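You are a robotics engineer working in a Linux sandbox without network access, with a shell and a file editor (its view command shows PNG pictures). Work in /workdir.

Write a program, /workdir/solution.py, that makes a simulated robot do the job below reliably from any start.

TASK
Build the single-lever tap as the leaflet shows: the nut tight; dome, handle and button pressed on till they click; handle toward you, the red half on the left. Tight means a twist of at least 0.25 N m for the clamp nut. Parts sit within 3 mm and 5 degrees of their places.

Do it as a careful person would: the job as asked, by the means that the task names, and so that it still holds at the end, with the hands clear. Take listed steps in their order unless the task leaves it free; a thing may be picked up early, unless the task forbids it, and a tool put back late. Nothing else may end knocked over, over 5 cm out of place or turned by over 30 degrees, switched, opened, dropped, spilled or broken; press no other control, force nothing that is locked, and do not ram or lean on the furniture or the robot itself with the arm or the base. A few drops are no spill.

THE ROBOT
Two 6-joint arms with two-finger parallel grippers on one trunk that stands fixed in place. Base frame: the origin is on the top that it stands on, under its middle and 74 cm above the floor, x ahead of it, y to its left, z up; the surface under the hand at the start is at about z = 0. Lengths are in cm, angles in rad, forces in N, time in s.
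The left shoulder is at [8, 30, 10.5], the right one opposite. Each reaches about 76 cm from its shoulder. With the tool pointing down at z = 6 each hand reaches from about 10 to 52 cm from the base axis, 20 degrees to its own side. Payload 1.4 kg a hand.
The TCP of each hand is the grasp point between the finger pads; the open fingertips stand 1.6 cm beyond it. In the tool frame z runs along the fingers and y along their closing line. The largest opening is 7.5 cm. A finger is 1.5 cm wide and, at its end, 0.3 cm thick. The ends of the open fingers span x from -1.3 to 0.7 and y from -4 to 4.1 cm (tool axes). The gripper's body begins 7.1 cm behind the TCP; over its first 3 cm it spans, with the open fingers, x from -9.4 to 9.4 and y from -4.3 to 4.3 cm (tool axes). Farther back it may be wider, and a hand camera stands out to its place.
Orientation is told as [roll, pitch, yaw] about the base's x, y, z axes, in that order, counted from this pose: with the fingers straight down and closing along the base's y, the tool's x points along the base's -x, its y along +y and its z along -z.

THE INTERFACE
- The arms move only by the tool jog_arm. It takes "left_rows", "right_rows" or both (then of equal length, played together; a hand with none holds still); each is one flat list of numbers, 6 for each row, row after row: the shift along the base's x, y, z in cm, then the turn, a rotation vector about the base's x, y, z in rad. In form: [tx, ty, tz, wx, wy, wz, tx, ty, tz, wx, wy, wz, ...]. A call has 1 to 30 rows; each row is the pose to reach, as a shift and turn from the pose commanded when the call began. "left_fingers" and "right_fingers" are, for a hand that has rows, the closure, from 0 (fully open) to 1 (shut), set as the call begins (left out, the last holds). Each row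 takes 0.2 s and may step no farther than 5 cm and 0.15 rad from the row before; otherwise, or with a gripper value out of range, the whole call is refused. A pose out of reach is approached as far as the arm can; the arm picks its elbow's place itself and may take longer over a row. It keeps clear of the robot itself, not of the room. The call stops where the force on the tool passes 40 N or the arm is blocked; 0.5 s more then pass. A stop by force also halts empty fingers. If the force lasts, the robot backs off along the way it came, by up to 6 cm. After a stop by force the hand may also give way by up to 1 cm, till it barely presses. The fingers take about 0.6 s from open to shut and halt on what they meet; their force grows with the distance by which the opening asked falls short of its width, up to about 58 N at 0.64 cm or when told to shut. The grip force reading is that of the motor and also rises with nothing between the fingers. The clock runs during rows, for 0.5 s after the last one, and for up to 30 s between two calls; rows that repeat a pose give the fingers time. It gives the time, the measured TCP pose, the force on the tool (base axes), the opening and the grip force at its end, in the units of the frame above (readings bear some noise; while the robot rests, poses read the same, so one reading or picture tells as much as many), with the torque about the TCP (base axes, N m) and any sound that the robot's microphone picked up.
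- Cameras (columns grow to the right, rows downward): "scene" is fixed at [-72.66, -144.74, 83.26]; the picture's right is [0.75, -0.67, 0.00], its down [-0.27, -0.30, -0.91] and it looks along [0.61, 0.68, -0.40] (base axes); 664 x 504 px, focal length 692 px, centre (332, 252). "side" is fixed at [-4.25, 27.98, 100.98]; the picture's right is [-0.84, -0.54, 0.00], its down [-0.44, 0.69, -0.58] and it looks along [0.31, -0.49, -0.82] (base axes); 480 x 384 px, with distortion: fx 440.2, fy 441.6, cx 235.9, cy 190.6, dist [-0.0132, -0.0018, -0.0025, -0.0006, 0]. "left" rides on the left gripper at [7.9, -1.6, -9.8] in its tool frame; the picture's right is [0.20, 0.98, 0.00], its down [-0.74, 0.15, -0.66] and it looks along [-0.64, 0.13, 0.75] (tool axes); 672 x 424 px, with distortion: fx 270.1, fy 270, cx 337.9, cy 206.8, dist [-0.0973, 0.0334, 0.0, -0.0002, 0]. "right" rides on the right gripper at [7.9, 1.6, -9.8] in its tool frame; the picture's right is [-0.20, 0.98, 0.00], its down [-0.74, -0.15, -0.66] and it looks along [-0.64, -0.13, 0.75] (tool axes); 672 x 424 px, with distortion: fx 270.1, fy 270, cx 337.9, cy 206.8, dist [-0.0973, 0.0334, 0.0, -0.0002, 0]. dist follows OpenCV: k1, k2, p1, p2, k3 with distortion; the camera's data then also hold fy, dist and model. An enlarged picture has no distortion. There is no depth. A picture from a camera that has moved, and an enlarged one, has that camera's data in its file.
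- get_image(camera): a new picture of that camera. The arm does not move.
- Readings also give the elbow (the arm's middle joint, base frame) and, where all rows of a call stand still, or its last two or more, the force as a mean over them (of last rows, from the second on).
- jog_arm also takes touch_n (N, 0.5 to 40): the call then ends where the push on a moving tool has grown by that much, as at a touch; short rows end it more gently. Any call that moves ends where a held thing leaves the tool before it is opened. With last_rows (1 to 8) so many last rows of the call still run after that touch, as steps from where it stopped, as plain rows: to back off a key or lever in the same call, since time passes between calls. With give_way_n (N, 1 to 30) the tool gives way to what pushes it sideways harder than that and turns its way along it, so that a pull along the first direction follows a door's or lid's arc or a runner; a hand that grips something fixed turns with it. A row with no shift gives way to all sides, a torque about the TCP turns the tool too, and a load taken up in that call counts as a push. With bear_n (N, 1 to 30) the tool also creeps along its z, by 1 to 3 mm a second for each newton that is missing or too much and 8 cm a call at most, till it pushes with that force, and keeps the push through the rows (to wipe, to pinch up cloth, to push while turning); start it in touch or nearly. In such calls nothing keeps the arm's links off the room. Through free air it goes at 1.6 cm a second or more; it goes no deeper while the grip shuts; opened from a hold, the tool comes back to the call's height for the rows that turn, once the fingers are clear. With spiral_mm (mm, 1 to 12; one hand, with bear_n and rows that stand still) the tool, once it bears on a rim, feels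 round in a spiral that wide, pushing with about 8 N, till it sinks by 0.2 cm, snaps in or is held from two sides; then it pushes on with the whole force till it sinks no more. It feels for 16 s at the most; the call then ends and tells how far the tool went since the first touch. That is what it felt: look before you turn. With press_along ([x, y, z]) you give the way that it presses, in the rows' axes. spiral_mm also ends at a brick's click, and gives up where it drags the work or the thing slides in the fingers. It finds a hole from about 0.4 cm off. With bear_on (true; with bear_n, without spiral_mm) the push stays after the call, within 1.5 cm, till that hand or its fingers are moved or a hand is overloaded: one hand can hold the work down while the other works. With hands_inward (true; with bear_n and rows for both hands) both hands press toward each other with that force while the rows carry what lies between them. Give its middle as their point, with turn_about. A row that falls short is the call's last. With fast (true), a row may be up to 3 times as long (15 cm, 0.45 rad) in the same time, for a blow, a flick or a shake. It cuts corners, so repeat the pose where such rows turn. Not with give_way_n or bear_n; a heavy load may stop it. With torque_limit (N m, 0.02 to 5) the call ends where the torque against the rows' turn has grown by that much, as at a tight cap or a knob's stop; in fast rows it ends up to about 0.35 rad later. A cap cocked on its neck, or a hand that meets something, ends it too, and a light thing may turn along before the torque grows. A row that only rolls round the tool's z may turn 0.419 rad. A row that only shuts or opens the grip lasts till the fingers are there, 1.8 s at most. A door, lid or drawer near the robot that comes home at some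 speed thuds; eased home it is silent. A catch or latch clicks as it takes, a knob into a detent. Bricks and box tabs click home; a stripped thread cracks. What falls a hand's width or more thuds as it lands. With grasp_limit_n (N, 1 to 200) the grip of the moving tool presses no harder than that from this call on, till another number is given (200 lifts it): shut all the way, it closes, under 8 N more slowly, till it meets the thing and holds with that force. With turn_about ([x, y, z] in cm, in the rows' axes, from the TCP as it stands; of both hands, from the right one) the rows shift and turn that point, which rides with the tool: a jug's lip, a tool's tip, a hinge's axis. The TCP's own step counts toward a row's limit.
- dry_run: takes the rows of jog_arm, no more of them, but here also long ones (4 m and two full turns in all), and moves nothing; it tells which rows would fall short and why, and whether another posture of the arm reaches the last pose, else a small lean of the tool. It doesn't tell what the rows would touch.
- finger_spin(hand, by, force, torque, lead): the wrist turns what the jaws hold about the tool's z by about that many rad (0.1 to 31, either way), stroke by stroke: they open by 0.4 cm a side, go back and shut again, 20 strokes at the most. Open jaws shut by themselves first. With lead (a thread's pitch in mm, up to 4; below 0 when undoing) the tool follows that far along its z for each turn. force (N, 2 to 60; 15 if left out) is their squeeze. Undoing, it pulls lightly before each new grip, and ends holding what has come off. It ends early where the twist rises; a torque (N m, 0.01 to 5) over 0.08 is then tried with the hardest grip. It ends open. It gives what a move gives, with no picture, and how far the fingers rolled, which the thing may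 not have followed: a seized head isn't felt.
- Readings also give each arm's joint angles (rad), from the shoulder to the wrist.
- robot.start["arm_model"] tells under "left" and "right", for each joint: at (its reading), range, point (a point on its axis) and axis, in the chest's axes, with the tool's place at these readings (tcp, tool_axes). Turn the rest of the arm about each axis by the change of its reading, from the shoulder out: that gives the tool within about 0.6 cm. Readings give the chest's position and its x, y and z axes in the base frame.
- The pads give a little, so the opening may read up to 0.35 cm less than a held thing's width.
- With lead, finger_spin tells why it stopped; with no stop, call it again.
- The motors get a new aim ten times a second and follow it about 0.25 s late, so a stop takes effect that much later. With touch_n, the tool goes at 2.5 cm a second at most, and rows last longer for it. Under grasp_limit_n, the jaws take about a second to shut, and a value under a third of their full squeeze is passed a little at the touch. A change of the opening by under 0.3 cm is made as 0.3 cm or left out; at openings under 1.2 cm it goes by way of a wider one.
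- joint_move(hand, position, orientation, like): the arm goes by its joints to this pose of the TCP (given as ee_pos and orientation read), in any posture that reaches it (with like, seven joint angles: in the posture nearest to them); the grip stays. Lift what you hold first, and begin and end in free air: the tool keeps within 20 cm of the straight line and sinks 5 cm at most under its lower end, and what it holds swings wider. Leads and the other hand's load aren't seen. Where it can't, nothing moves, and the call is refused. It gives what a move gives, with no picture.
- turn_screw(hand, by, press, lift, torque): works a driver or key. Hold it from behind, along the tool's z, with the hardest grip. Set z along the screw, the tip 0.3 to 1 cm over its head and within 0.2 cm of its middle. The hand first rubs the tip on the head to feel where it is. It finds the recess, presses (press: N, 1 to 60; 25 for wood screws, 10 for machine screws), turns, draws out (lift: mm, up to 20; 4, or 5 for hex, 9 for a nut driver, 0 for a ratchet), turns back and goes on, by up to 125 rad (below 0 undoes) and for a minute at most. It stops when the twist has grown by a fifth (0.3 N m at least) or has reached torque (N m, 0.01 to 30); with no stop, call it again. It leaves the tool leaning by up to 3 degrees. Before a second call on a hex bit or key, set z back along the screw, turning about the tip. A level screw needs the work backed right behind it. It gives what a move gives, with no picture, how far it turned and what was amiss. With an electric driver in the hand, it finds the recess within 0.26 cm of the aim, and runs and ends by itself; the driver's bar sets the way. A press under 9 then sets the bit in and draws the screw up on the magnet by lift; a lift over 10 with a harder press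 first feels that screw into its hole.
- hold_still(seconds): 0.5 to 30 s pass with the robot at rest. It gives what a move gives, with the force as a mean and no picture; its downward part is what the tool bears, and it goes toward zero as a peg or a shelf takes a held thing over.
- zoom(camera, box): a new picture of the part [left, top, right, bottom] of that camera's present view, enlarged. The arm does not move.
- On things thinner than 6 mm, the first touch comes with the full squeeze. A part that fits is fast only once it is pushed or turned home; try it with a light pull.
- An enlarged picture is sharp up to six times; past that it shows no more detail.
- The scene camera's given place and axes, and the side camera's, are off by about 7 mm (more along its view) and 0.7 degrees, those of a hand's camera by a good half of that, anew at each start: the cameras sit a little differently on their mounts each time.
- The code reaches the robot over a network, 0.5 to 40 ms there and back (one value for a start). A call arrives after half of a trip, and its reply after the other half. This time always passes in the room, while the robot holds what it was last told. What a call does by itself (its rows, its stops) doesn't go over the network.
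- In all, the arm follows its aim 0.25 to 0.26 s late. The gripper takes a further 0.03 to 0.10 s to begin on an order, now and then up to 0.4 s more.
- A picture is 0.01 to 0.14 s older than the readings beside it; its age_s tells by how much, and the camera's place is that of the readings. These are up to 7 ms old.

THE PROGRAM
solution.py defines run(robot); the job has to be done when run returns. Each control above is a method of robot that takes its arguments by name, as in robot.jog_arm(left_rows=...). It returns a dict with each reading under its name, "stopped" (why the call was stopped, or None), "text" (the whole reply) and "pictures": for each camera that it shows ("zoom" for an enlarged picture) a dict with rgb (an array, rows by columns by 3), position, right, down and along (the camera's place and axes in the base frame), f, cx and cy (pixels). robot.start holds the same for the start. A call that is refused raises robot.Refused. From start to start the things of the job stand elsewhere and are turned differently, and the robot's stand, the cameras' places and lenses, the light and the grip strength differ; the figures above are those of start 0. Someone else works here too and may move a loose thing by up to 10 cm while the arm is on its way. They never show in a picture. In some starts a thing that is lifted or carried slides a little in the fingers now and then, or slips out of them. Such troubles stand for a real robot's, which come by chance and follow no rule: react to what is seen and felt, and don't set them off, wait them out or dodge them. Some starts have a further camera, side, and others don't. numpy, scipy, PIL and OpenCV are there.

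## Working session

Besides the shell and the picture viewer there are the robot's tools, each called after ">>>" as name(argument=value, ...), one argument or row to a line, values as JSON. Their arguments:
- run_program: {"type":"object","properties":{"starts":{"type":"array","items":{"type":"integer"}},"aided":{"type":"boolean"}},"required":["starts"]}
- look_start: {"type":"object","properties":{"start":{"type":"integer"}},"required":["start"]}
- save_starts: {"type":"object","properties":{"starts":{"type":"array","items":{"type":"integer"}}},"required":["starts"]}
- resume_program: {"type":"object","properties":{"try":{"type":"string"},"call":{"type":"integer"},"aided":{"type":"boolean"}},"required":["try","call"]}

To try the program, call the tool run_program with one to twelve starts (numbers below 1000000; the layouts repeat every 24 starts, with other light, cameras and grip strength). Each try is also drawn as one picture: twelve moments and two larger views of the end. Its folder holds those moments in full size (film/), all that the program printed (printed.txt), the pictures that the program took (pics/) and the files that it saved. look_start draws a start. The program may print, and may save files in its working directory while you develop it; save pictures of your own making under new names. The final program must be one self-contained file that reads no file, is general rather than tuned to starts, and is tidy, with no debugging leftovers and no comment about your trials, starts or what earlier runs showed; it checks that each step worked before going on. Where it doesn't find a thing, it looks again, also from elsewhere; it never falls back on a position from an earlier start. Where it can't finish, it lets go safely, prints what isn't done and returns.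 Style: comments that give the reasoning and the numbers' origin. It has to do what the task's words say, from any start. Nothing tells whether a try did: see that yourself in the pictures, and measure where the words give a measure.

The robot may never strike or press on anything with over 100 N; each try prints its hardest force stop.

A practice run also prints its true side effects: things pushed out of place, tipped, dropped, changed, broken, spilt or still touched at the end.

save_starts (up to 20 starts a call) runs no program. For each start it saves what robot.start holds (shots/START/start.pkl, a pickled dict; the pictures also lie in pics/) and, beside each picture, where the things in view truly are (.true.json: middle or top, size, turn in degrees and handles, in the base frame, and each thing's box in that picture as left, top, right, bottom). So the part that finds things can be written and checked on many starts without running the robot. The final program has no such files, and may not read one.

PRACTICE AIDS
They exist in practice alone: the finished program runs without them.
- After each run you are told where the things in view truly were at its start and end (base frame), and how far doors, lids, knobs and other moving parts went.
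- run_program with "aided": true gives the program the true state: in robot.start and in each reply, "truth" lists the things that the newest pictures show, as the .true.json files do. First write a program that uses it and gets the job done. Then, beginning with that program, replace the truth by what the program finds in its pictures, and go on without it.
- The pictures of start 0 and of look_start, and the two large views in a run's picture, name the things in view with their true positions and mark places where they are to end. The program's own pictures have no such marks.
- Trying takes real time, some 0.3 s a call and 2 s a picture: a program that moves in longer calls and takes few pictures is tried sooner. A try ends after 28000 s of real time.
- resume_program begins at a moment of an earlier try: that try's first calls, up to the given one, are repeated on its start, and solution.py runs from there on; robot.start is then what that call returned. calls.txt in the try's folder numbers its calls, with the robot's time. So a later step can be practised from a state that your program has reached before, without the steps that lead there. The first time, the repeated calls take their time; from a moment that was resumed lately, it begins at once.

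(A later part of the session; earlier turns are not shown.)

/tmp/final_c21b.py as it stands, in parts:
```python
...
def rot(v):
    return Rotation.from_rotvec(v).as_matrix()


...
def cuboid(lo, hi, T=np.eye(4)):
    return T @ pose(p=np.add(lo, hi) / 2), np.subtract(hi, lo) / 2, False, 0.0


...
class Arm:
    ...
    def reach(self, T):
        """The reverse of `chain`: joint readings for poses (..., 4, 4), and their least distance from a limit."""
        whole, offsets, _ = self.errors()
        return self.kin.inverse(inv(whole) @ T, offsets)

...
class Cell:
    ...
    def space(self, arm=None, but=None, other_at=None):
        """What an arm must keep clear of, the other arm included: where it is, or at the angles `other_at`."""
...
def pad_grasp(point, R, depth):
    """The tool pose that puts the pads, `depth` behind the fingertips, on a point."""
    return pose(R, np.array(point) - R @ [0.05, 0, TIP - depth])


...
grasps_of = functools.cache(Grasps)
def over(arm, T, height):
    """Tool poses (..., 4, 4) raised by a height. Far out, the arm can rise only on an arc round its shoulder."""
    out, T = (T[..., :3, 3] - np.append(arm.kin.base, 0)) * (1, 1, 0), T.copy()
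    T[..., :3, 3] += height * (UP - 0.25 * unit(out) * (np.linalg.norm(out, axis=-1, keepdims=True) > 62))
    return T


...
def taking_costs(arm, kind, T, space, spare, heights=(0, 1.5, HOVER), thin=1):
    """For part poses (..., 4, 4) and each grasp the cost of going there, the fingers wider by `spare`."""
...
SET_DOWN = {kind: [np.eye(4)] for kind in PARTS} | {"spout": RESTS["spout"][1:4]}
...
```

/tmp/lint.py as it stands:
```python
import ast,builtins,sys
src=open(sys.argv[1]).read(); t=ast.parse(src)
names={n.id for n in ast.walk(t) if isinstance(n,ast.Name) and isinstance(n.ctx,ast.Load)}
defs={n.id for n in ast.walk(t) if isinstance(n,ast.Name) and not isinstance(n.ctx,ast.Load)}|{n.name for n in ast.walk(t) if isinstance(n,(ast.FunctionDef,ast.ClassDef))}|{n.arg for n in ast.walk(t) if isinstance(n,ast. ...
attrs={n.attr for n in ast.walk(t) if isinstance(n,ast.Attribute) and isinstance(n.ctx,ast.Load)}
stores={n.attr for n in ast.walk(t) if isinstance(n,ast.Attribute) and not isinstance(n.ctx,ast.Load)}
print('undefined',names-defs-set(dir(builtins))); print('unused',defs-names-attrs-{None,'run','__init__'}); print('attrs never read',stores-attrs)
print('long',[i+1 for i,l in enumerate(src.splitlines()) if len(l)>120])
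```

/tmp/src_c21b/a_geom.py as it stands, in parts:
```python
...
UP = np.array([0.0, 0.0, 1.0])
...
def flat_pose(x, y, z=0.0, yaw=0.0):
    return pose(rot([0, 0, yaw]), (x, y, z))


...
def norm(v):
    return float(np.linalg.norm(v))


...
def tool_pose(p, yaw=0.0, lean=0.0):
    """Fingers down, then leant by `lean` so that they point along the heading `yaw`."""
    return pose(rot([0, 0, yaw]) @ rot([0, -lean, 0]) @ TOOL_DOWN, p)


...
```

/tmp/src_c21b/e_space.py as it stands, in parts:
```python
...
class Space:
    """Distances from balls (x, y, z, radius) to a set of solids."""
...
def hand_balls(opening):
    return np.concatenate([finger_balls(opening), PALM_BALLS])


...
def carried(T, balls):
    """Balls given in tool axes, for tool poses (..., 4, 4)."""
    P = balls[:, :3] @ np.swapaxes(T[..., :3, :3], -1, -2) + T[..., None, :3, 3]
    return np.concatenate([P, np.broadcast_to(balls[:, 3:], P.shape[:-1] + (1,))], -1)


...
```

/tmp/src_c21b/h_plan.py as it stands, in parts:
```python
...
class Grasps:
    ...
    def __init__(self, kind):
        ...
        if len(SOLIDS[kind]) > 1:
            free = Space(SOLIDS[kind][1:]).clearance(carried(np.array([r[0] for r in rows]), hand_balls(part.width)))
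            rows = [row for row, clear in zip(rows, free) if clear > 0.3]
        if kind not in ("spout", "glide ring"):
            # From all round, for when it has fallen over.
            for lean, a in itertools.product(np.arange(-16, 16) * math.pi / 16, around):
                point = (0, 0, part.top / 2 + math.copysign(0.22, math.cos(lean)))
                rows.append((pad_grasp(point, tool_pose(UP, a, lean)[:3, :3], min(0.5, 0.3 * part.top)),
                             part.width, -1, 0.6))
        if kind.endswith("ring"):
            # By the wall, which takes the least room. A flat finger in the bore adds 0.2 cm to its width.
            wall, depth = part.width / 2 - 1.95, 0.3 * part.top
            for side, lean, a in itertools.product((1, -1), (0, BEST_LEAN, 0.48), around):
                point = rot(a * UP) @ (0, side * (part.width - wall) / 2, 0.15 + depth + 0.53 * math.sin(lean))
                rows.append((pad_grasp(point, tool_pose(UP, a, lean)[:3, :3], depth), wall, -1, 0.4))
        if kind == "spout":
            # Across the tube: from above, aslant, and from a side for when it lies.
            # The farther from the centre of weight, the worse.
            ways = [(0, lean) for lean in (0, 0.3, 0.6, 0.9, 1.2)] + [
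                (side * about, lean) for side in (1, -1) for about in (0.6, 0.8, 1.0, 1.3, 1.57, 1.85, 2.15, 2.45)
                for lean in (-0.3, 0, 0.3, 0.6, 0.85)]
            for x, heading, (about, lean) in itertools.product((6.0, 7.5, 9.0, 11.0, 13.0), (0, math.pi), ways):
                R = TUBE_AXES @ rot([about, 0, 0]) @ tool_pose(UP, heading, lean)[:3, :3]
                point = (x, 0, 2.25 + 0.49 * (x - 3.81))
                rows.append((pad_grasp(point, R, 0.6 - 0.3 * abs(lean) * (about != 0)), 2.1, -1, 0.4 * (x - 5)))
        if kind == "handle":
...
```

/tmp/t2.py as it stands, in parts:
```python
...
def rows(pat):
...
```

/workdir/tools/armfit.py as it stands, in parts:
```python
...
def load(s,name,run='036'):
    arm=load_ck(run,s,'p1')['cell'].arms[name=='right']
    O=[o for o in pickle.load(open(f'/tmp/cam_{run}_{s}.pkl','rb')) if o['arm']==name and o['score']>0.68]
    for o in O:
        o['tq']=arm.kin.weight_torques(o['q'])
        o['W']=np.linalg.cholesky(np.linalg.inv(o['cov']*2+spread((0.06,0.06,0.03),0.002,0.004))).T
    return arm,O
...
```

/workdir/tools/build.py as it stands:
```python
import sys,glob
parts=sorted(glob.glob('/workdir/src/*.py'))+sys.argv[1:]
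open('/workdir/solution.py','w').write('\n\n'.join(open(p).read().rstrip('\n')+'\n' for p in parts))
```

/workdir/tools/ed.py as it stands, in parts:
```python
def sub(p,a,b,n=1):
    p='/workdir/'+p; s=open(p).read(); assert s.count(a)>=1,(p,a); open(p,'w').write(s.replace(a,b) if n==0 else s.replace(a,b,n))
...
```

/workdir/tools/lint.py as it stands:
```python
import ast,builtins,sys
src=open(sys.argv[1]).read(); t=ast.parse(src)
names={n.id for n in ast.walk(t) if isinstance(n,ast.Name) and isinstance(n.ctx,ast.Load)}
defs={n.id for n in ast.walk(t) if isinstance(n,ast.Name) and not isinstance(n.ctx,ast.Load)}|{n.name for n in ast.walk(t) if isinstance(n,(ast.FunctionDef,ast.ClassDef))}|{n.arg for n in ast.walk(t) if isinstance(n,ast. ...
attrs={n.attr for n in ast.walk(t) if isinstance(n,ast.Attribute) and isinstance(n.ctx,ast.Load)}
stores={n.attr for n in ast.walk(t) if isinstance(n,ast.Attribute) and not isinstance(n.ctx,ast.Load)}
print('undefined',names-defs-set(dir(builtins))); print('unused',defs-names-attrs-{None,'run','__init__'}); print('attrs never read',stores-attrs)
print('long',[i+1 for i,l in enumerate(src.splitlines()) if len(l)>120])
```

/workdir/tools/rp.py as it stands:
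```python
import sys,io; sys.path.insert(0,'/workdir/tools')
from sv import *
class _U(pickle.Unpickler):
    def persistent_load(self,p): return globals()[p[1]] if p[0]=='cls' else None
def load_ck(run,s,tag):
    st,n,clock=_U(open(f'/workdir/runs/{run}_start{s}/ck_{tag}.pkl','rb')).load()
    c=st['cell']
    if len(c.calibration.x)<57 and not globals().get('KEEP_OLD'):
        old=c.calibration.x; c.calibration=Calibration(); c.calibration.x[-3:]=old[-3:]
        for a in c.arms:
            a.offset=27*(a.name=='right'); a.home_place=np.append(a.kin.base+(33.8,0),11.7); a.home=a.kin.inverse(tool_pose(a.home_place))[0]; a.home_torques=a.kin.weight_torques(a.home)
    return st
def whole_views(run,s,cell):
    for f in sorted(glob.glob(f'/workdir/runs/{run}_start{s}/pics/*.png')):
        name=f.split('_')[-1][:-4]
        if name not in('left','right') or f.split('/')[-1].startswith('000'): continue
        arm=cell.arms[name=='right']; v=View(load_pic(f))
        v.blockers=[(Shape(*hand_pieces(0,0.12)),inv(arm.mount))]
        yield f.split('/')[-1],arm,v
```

View /workdir/runs/058_start8047/film.png

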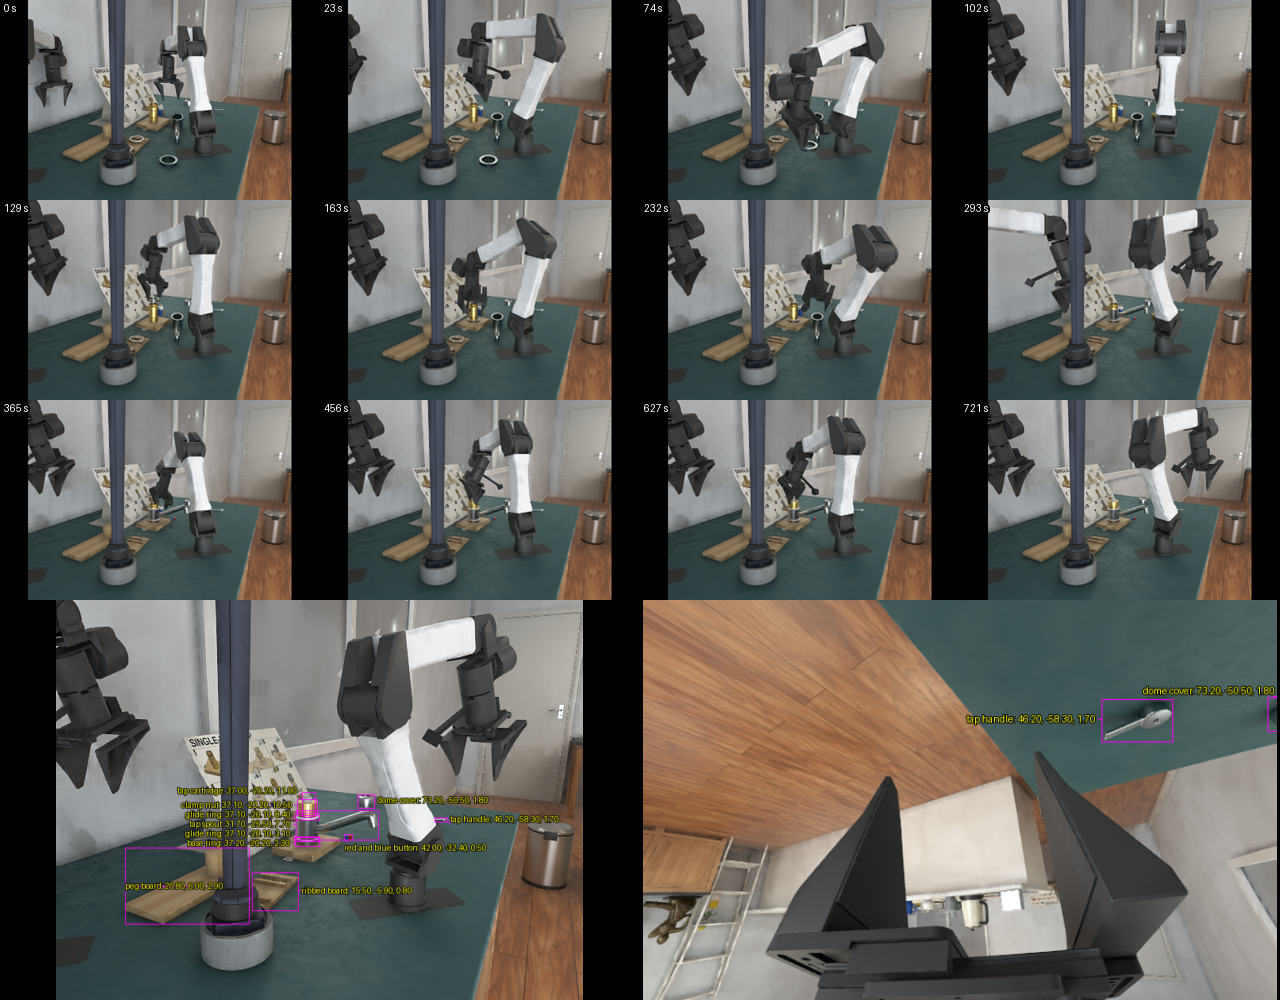

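```bash
cd /workdir && sed -n 55,84p src/e_space.py; sed -n 100,182p src/a_geom.py; grep -n '"dome"' src/c_parts.py; cat > /tmp/far.py <<'EOF'
import sys; sys.path.insert(0,'/workdir/tools')
from rp import *
cell=load_ck('056','7015','p1')['cell']; arm=cell.arms[1]
print(arm.kin.base, arm.kin.limits.round(2).tolist())
cell.calibration.x[:-3]=0
g=grasps_of('dome'); sp=Space([])
for p in ((66.8,-51.8),(70,-51),(72,-50.7),(73.2,-50.5)):
    T=flat_pose(*p,0,0); tools=T@g.G
    c=taking_costs(arm,'dome',T,cell.space(arm),0.9)
    print(p,'r %.1f'%norm(np.array(p)-arm.kin.base),np.isfinite(c).sum(),c.min())
bear=math.atan2(*(np.array(p)-arm.kin.base)[::-1])
for lean in (0.8,0.9,0.95,1.0,1.05,1.1,1.15,1.2,1.3):
  for h in (1.9,2.5,2.9):
    G=pad_grasp((*p,h),tool_pose(UP,bear,lean)[:3,:3],0.7)
    q,m=arm.reach(np.array([over(arm,G,z) for z in (0,1.5,5)]))
    B=carried(G,hand_balls(6.4))
    print(lean,h,m.round(2),'table %.2f'%(B[:,2]-B[:,3]).min(),q[0].round(2))
EOF
python /tmp/far.py
```

```text
        for axes, place, half, is_round, skin in zip(self.axes, self.places, self.half, self.round, self.skin):
            x, y, z = np.abs(axes.T @ (flat - place).T)
            if is_round:
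                x = y = np.sqrt(x * x + y * y)
            x, y, z = x - half[0], (half[1] - y if is_round else y - half[1]), z - half[2]
            outside = np.sqrt(np.maximum(x, 0) ** 2 + np.maximum(y, 0) ** 2 + np.maximum(z, 0) ** 2)
            best = np.minimum(best, outside + np.minimum(np.maximum(np.maximum(x, y), z), 0) - skin)
        return best.reshape(P.shape[:-1])

    def clearance(self, balls):
        return (self.distance(balls[..., :3]) - balls[..., 3]).min(-1)


def finger_balls(opening):
    """Balls that fill the fingers; they grow toward the palm, where the hand's place is less sure."""
    table, balls = np.array(FINGER[::-1]), []
    for z in (1.45, 0.9, 0.2, -0.7, -1.8, -3.2, -4.7, -6.2):
        x0, x1, inner, outer = (np.interp(z, table[:, 0], table[:, k]) for k in (1, 2, 3, 4))
        r, spare = (outer - inner) / 2, 0.08 * (1.45 - z)
        for x in np.linspace(x0 + r, x1 - r, int((x1 - x0) / (0.45 + 1.5 * r)) + 2):
            balls += [(x, side * (opening / 2 + inner + r + spare), z, r + spare) for side in (1, -1)]
    return np.array(balls)


# Palm, gripper motor, camera bracket and camera, from the robot's description and its pictures.
PALM_BALLS = np.array([(x, y, -8.7, 1.9) for x in (-7.8, -5.2, -2.7, -0.2) for y in (-4.2, -1.4, 1.4, 4.2)]
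                      + [(-4.4, 0, -12.5, 3.6), (4.3, 0, -11.8, 1.6), (8.6, -1.3, -10.6, 2.3), (8.6, 1.3, -10.6, 2.3)])


def hand_balls(opening):
# ----------------------------------------------------------------- kinematics
class Kinematics:
    """Closed-form kinematics of one arm, with lengths taken from robot.start["arm_model"].

    Joints: base turn, shoulder, elbow, wrist pitch, wrist swing, roll. The last two axes
    meet in a point that stays in the arm's upright plane, which gives the closed form.
    """
    JOINTS = [0, 1, 3, 4, 5, 6]

    def __init__(self, model, chest):
        at = np.array(model["at"])[self.JOINTS]
        pts = np.array(model["point"])[self.JOINTS] + chest
        axes = unit(np.array(model["axis"])[self.JOINTS])
        self.limits = np.array(model["range"])[self.JOINTS]
        tool = pose(Rotation.from_matrix(np.array(model["tool_axes"]).T).as_matrix(), np.add(model["tcp"], chest))
        self.base = pts[0, :2]
        self.sign = float(np.sign(axes[0, 2]))
        self.shoulder = np.array([norm(pts[1, :2] - self.base), pts[1, 2]])
        self.upper, self.fore = norm(pts[2] - pts[1]), norm(pts[3] - pts[2])
        fore = pts[3] - pts[2]
        self.fore_bend = at[1] + at[2] - math.atan2(norm(fore[:2]), fore[2])
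        wrist = pts[5] + axes[5] * ((pts[4] - pts[5]) @ axes[5])
        self.link = norm(wrist - pts[3])
        self.wrist_in_tool = apply(inv(tool), wrist)

    def chain(self, q):
        """For joint angles (..., 6): the tool's pose, and the places of shoulder, elbow, wrist
        pitch, wrist centre and the swing motor's far end."""
        q0, q1, q2, q3, q4, q5 = np.moveaxis(np.asarray(q, float), -1, 0)[..., None]
        heading, swing, roll = self.sign * q0, self.sign * (math.pi / 2 - q4), self.sign * q5
        out = np.concatenate([np.cos(heading), np.sin(heading), 0 * heading], -1)

        def ray(angle):
            return np.sin(angle) * out + np.cos(angle) * UP
        shoulder = np.append(self.base, self.shoulder[1]) + self.shoulder[0] * out
        elbow = shoulder + self.upper * ray(q1)
        wrist = elbow + self.fore * ray(q1 + q2 - self.fore_bend)
        link, x0 = ray(q1 + q2 + q3), ray(q1 + q2 + q3 + math.pi / 2)
        centre = wrist + self.link * link
        z = np.cos(swing) * link + np.sin(swing) * np.cross(UP, out)
        x = np.cos(roll) * x0 + np.sin(roll) * np.cross(z, x0)
        T = np.zeros(z.shape[:-1] + (4, 4))
        T[..., :3, :3] = np.stack([x, np.cross(z, x), z], -1)
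        T[..., :3, 3], T[..., 3, 3] = centre - T[..., :3, :3] @ self.wrist_in_tool, 1
        return T, np.stack([shoulder, elbow, wrist, centre, centre - 7 * x0], -2)

    def forward(self, q):
        return self.chain(q)[0]

    def jacobian(self, q):
        """Shift (cm) and turn of the tool for each radian of each joint."""
        T = self.forward(q + 1e-5 * np.eye(7, 6))
        return np.array([gap(A, T[6]) for A in T[:6]]).T / 1e-5

    def weight_torques(self, q):
        """What the arm's own weight (kg, rough figures for an arm of this size) asks of each joint."""
        T, points = self.chain(q + 1e-5 * np.eye(7, 6))
        energy = 0.0981 * (points[:, :4, 2] @ [0.65, 1.15, 0.7, 0.65] + 0.7 * (T[:, 2] @ [-3, 0, -9, 1]))
        return (energy[6] - energy[:6]) / 1e-5

    def inverse(self, T, offsets=0.0):
        """Elbow-up joint angles for poses (..., 4, 4), less the offsets, and their least distance from a limit."""
        R, s = T[..., :3, :3], self.sign
        w = T[..., :3, 3] + R @ self.wrist_in_tool
        d = w[..., :2] - self.base
        heading = np.arctan2(d[..., 1], d[..., 0])
        out = np.stack([np.cos(heading), np.sin(heading), 0 * heading], -1)
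        side = np.stack([-np.sin(heading), np.cos(heading), 0 * heading], -1)
        z = R[..., :, 2]
        swing = np.arcsin(np.clip((z * side).sum(-1), -1, 1))
        pitch = np.arctan2((z * out).sum(-1), z[..., 2]) % (2 * math.pi)
        r = np.hypot(d[..., 0], d[..., 1]) - self.link * np.sin(pitch) - self.shoulder[0]
        h = w[..., 2] - self.link * np.cos(pitch) - self.shoulder[1]
        c = (r * r + h * h - self.upper ** 2 - self.fore ** 2) / (2 * self.upper * self.fore)
        bend = np.arccos(np.clip(c, -1, 1))
        q1 = np.arctan2(r, h) - np.arctan2(self.fore * np.sin(bend), self.upper + self.fore * np.cos(bend))
        q2 = bend + self.fore_bend
        x0 = np.cos(pitch)[..., None] * out - np.sin(pitch)[..., None] * UP
        roll = np.arctan2((R[..., :, 0] * np.cross(z, x0)).sum(-1), (R[..., :, 0] * x0).sum(-1))
        q = np.stack([s * heading, q1, q2, pitch - q1 - q2, math.pi / 2 - s * swing, s * roll], -1) - offsets
        margin = np.minimum(q - self.limits[:, 0], self.limits[:, 1] - q).min(-1)
        # A stretched elbow is a limit too: there the tool can't be moved outward.
        return q, np.minimum(margin, np.where(c < 1, bend - 0.3, 0.7 - c))
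36:    if kind == "dome":
[  6.01 -30.02] [[-2.58, 3.02], [-1.54, 2.06], [0.03, 3.05], [-1.54, 1.54], [0.03, 3.11], [-2.06, 2.06]]Traceback (most recent call last):
  File "/tmp/far.py", line 6, in <module>
    g=grasps_of('dome'); sp=Space([])
                            ~~~~~^^^^
  File "/workdir/src/e_space.py", line 49, in __init__
    poses, half, self.round, skin = (np.array(column) for column in zip(*solids))
    ^^^^^^^^^^^^^^^^^^^^^^^^^^^^^
ValueError: not enough values to unpack (expected 4, got 0)
```

```bash
cd /workdir && sed -i 's/; sp=Space(\[\])//' /tmp/far.py && python /tmp/far.py; sed -n 1,60p src/c_parts.py | grep -n -i -A3 "dome"; grep -n "^FINGER" -B3 -A6 src/c_parts.py; grep -n "def tool_pose" -A8 src/*.py
```

```text
[  6.01 -30.02] [[-2.58, 3.02], [-1.54, 2.06], [0.03, 3.05], [-1.54, 1.54], [0.03, 3.11], [-2.06, 2.06]]
(66.8, -51.8) r 64.6 12 1.0242332734493294
(70, -51) r 67.3 1 6.613649646120238
(72, -50.7) r 69.2 0 inf
(73.2, -50.5) r 70.2 0 inf
0.8 1.9 [-0.55 -0.55 -0.56] table 1.07 [-0.3   1.35  0.24  0.75  1.57  0.  ]
0.8 2.5 [-0.56 -0.56 -0.58] table 1.67 [-0.3   1.34  0.24  0.76  1.57  0.  ]
0.8 2.9 [-0.57 -0.57 -0.59] table 2.07 [-0.3   1.33  0.24  0.77  1.57  0.  ]
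0.9 1.9 [-0.37 -0.37 -0.37] table 0.05 [-0.3   1.37  0.24  0.63  1.57  0.  ]
0.9 2.5 [-0.38 -0.38 -0.38] table 0.65 [-0.3   1.36  0.24  0.64  1.57  0.  ]
0.9 2.9 [-0.39 -0.38 -0.39] table 1.05 [-0.3   1.35  0.24  0.65  1.57  0.  ]
0.95 1.9 [-0.13 -0.1  -0.11] table -0.67 [-0.3   1.3   0.41  0.48  1.57  0.  ]
0.95 2.5 [-0.19 -0.16 -0.2 ] table -0.07 [-0.3   1.32  0.35  0.52  1.57  0.  ]
0.95 2.9 [-0.3  -0.23 -0.3 ] table 0.33 [-0.3   1.37  0.24  0.59  1.57  0.  ]
1.0 1.9 [0.14 0.15 0.16] table -1.38 [-0.3   1.19  0.68  0.28  1.57  0.  ]
1.0 2.5 [0.12 0.13 0.13] table -0.78 [-0.3   1.18  0.66  0.3   1.57  0.  ]
1.0 2.9 [0.1  0.11 0.1 ] table -0.38 [-0.3   1.18  0.64  0.32  1.57  0.  ]
1.05 1.9 [0.29 0.3  0.31] table -2.09 [-0.3   1.13  0.83  0.14  1.57  0.  ]
1.05 2.5 [0.27 0.29 0.29] table -1.49 [-0.3   1.12  0.81  0.16  1.57  0.  ]
1.05 2.9 [0.26 0.27 0.28] table -1.09 [-0.3   1.12  0.8   0.17  1.57  0.  ]
1.1 1.9 [0.4  0.42 0.43] table -2.80 [-0.3   1.09  0.94  0.01  1.57  0.  ]
1.1 2.5 [0.39 0.4  0.41] table -2.20 [-0.3   1.08  0.93  0.03  1.57  0.  ]
1.1 2.9 [0.38 0.4  0.4 ] table -1.80 [-0.3   1.08  0.92  0.04  1.57  0.  ]
1.15 1.9 [0.49 0.51 0.53] table -3.51 [-0.3   1.07  1.03 -0.11  1.57  0.  ]
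1.15 2.5 [0.48 0.5  0.51] table -2.91 [-0.3   1.06  1.02 -0.09  1.57  0.  ]
1.15 2.9 [0.48 0.49 0.5 ] table -2.51 [-0.3   1.05  1.02 -0.08  1.57  0.  ]
1.2 1.9 [0.57 0.59 0.61] table -4.20 [-0.3   1.05  1.11 -0.22  1.57  0.  ]
1.2 2.5 [0.56 0.58 0.6 ] table -3.60 [-0.3   1.04  1.1  -0.2   1.57  0.  ]
1.2 2.9 [0.56 0.57 0.59] table -3.20 [-0.3   1.03  1.1  -0.19  1.57  0.  ]
1.3 1.9 [0.69 0.71 0.74] table -5.56 [-0.3   1.04  1.23 -0.42  1.57  0.  ]
1.3 2.5 [0.68 0.7  0.73] table -4.96 [-0.3   1.03  1.22 -0.41  1.57  0.  ]
1.3 2.9 [0.68 0.7  0.73] table -4.56 [-0.3   1.02  1.22 -0.4   1.57  0.  ]
36:    if kind == "dome":
37-        return [lathe([(2.45, 0), (2.75, 0)] + shoulder(2.75, 3.63, 0.78, 0.78, 5)
38-                      + [(1.35, 3.63), (1.35, 3.2), (2.45, 2.9), (2.45, 0)], CHROME, n)]
39-    if kind == "handle":
75-# ------------------------------------------------------------ the robot's bulk
76-# A finger's sections from the tip back, in tool axes: z, x from and to, inner and outer face.
77-# They are fitted to the fingers' outlines in the hand cameras.
78:FINGER = [(1.6, -0.36, 0.58, 0.02, 0.27), (1.35, -0.62, 0.65, 0.0, 0.3), (0.0, -1.82, 0.65, 0.01, 0.54),
79-          (-1.2, -2.89, 0.67, 0.08, 0.75), (-2.6, -4.16, 0.7, 0.17, 1.31), (-4.0, -5.42, 0.71, 0.25, 1.89),
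80-          (-5.4, -7.8, 0.6, 0.32, 2.56), (-6.5, -9.4, 0.6, 0.32, 2.6)]
81-TIP = FINGER[0][0]
82-
83-
84-def finger(opening, side, grow=0.0, count=len(FINGER)):
src/a_geom.py:78:def tool_pose(p, yaw=0.0, lean=0.0):
src/a_geom.py-79-    """Fingers down, then leant by `lean` so that they point along the heading `yaw`."""
src/a_geom.py-80-    return pose(rot([0, 0, yaw]) @ rot([0, -lean, 0]) @ TOOL_DOWN, p)
src/a_geom.py-81-
src/a_geom.py-82-
src/a_geom.py-83-def blend(A, B, t):
src/a_geom.py-84-    return nudged(A, t * gap(B, A))
src/a_geom.py-85-
src/a_geom.py-86-
```

```bash
cd /workdir && cat > /tmp/far2.py <<'EOF'
import sys; sys.path.insert(0,'/workdir/tools')
from rp import *
cell=load_ck('056','7015','p1')['cell']; arm=cell.arms[1]
cell.calibration.x[:-3]=0
sp=Space([cuboid((-1,-1,0),(1,1,1),flat_pose(-50,0))])
for kind in ('base ring','cartridge','nut','dome','handle','button'):
    out=[]; g=grasps_of(kind)
    for r in np.arange(62,73,1.0):
        cs=[]
        for yaw in (0.0,0.13,1.5):
            T=flat_pose(6+r*math.cos(-.3),-30+r*math.sin(-.3),0,yaw)
            cs.append((taking_costs(arm,kind,T,sp,0.9)+g.cost).min())
        out.append('%d:%.1f'%(r,max(cs)))
    print(kind,len(g.G),' '.join(out))
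EOF
python /tmp/far2.py; python - <<'EOF'
import sys
sys.path.insert(0,'tools')
from ed import *
sub('src/h_plan.py','''                             part.width, -1, 0.6))
''','''                             part.width, -1, 0.6))
            # At the edge of reach: by the fingertips, high on the wall, and up to 0.26 rad short of its
            # middle, which friction holds. The fingers' broad backs meet the table at a lean of 0.8 rad,
            # and 0.07 more for each cm of height.
            height = part.top - 0.3
            for short, lean, a in itertools.product((0, 0.13, 0.26), 0.07 * height + np.array((0.77, 0.8)), around):
                point = rot(a * UP) @ (-math.sin(short) * part.width / 2, 0, height)
                rows.append((pad_grasp(point, tool_pose(UP, a, lean)[:3, :3], 0.15),
                             part.width * math.cos(short), -1, 4 + 10 * short))
''')
EOF
python /tmp/far2.py
```

```text
base ring 1152 62:1.4 63:1.4 64:1.5 65:1.6 66:1.9 67:inf 68:inf 69:inf 70:inf 71:inf 72:inf
cartridge 736 62:1.1 63:1.1 64:1.2 65:1.9 66:inf 67:inf 68:inf 69:inf 70:inf 71:inf 72:inf
nut 1056 62:1.1 63:1.1 64:1.2 65:1.4 66:1.8 67:12.2 68:12.4 69:inf 70:inf 71:inf 72:inf
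dome 1056 62:1.1 63:1.0 64:1.1 65:1.4 66:5.2 67:9.2 68:9.4 69:inf 70:inf 71:inf 72:inf
handle 561 62:inf 63:inf 64:inf 65:inf 66:inf 67:inf 68:inf 69:inf 70:inf 71:inf 72:inf
button 1056 62:1.5 63:1.5 64:1.5 65:1.7 66:2.5 67:inf 68:inf 69:inf 70:inf 71:inf 72:inf
base ring 1296 62:1.4 63:1.4 64:1.5 65:1.6 66:1.9 67:5.8 68:7.6 69:inf 70:inf 71:inf 72:inf
cartridge 852 62:1.1 63:1.1 64:1.2 65:1.9 66:4.6 67:4.7 68:4.8 69:5.0 70:7.8 71:inf 72:inf
nut 1200 62:1.1 63:1.1 64:1.2 65:1.4 66:1.8 67:4.7 68:4.8 69:5.4 70:8.2 71:inf 72:inf
dome 1200 62:1.1 63:1.0 64:1.1 65:1.4 66:4.6 67:4.7 68:4.7 69:5.0 70:7.1 71:10.3 72:inf
handle 637 62:7.6 63:inf 64:10.2 65:inf 66:inf 67:inf 68:inf 69:inf 70:inf 71:inf 72:inf
button 1200 62:1.5 63:1.5 64:1.5 65:1.7 66:2.5 67:5.8 68:inf 69:inf 70:inf 71:inf 72:inf
```

```bash
cd /workdir && cat > /tmp/far3.py <<'EOF'
import sys; sys.path.insert(0,'/workdir/tools')
from rp import *
import json
cell=load_ck('056','7015','p1')['cell']; arm=cell.arms[1]
cell.calibration.x[:-3]=0
sp=Space([cuboid((-1,-1,0),(1,1,1),flat_pose(-50,0))])
for kind in ('handle','cartridge'):
  g=grasps_of(kind)
  for r in (50,53,56,58,60,62,64):
    cs=[]
    for yaw in np.arange(12)*math.pi/6:
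        T=flat_pose(6+r,-30,0,yaw)@SET_DOWN[kind][0]
        cs.append((taking_costs(arm,kind,T,sp,0.9)+g.cost).min())
    print(kind,r,' '.join('%4.1f'%c for c in cs))
# how far the parts lie from the nearer foot in the layouts
import re,collections
far=collections.defaultdict(list)
for f in glob.glob('/workdir/shots/*/pics/*.true.json'):
    try: d=json.load(open(f))
    except Exception: continue
    for t in (d if isinstance(d,list) else d.get('things',[])):
        p=t.get('middle') or t.get('top')
        if p: far[t.get('name')].append(round(min(math.hypot(p[0]-6,p[1]-30),math.hypot(p[0]-6,p[1]+30))))
for k,v in far.items(): print(k,sorted(set(v))[-5:])
EOF
python /tmp/far3.py; ls shots | head -3
```

```text
handle 50  0.8  0.8  0.8  1.2  0.8  0.8  0.7  0.8  0.8  1.2  0.8  0.8
handle 53  0.8  0.8  1.1  1.2  1.1  0.8  0.7  0.8  1.1  1.2  1.1  0.8
handle 56  0.9  1.0  1.1  1.3  1.2  0.8  0.7  0.8  1.2  1.3  1.1  1.0
handle 58  1.1  1.1  1.1  1.4  1.2  0.8  0.8  0.8  1.2  1.4  1.1  1.1
handle 60  1.2  1.2  1.2  4.8  1.3  0.9  0.8  0.9  1.3  4.9  1.2  1.2
handle 62  1.2  1.2  1.3  6.0  1.7  1.2  0.9  1.2  1.7  6.0  1.3  1.2
handle 64  1.3  1.3  1.4  6.0  4.7  1.3  1.1  1.3  4.7  6.0  1.4  1.3
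cartridge 50  0.4  0.4  0.4  0.5  0.4  0.4  0.4  0.4  0.4  0.5  0.4  0.4
cartridge 53  0.5  0.5  0.5  0.8  0.5  0.5  0.5  0.5  0.5  0.8  0.5  0.5
cartridge 56  0.6  0.6  0.7  0.9  0.7  0.6  0.6  0.6  0.7  0.9  0.7  0.6
cartridge 58  0.8  0.8  0.9  1.0  0.9  0.8  0.8  0.8  0.9  1.0  0.9  0.8
cartridge 60  0.9  0.9  0.9  1.1  0.9  0.9  0.9  0.9  0.9  1.1  0.9  0.9
cartridge 62  1.0  1.0  1.0  1.8  1.0  1.0  1.0  1.0  1.0  1.8  1.0  1.0
cartridge 64  1.1  1.1  1.1  4.7  1.1  1.1  1.1  1.1  1.1  4.7  1.1  1.1
0
1
10
```

```bash
cd /workdir && cat src/*.py > /tmp/all.py; python tools/lint.py /tmp/all.py; python tools/build.py && cp solution.py /tmp/final_c21c.py && rm -rf /tmp/src_c21c && cp -r src /tmp/src_c21c && python -c "import solution; print('ok')" && diff /tmp/final_c21b.py solution.py
```

```text
undefined set()
unused {'_'}
attrs never read set()
long []
ok
1463a1464,1471
>             # At the edge of reach: by the fingertips, high on the wall, and up to 0.26 rad short of its
>             # middle, which friction holds. The fingers' broad backs meet the table at a lean of 0.8 rad,
>             # and 0.07 more for each cm of height.
>             height = part.top - 0.3
>             for short, lean, a in itertools.product((0, 0.13, 0.26), 0.07 * height + np.array((0.77, 0.8)), around):
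>                 point = rot(a * UP) @ (-math.sin(short) * part.width / 2, 0, height)
>                 rows.append((pad_grasp(point, tool_pose(UP, a, lean)[:3, :3], 0.15),
>                              part.width * math.cos(short), -1, 4 + 10 * short))
```

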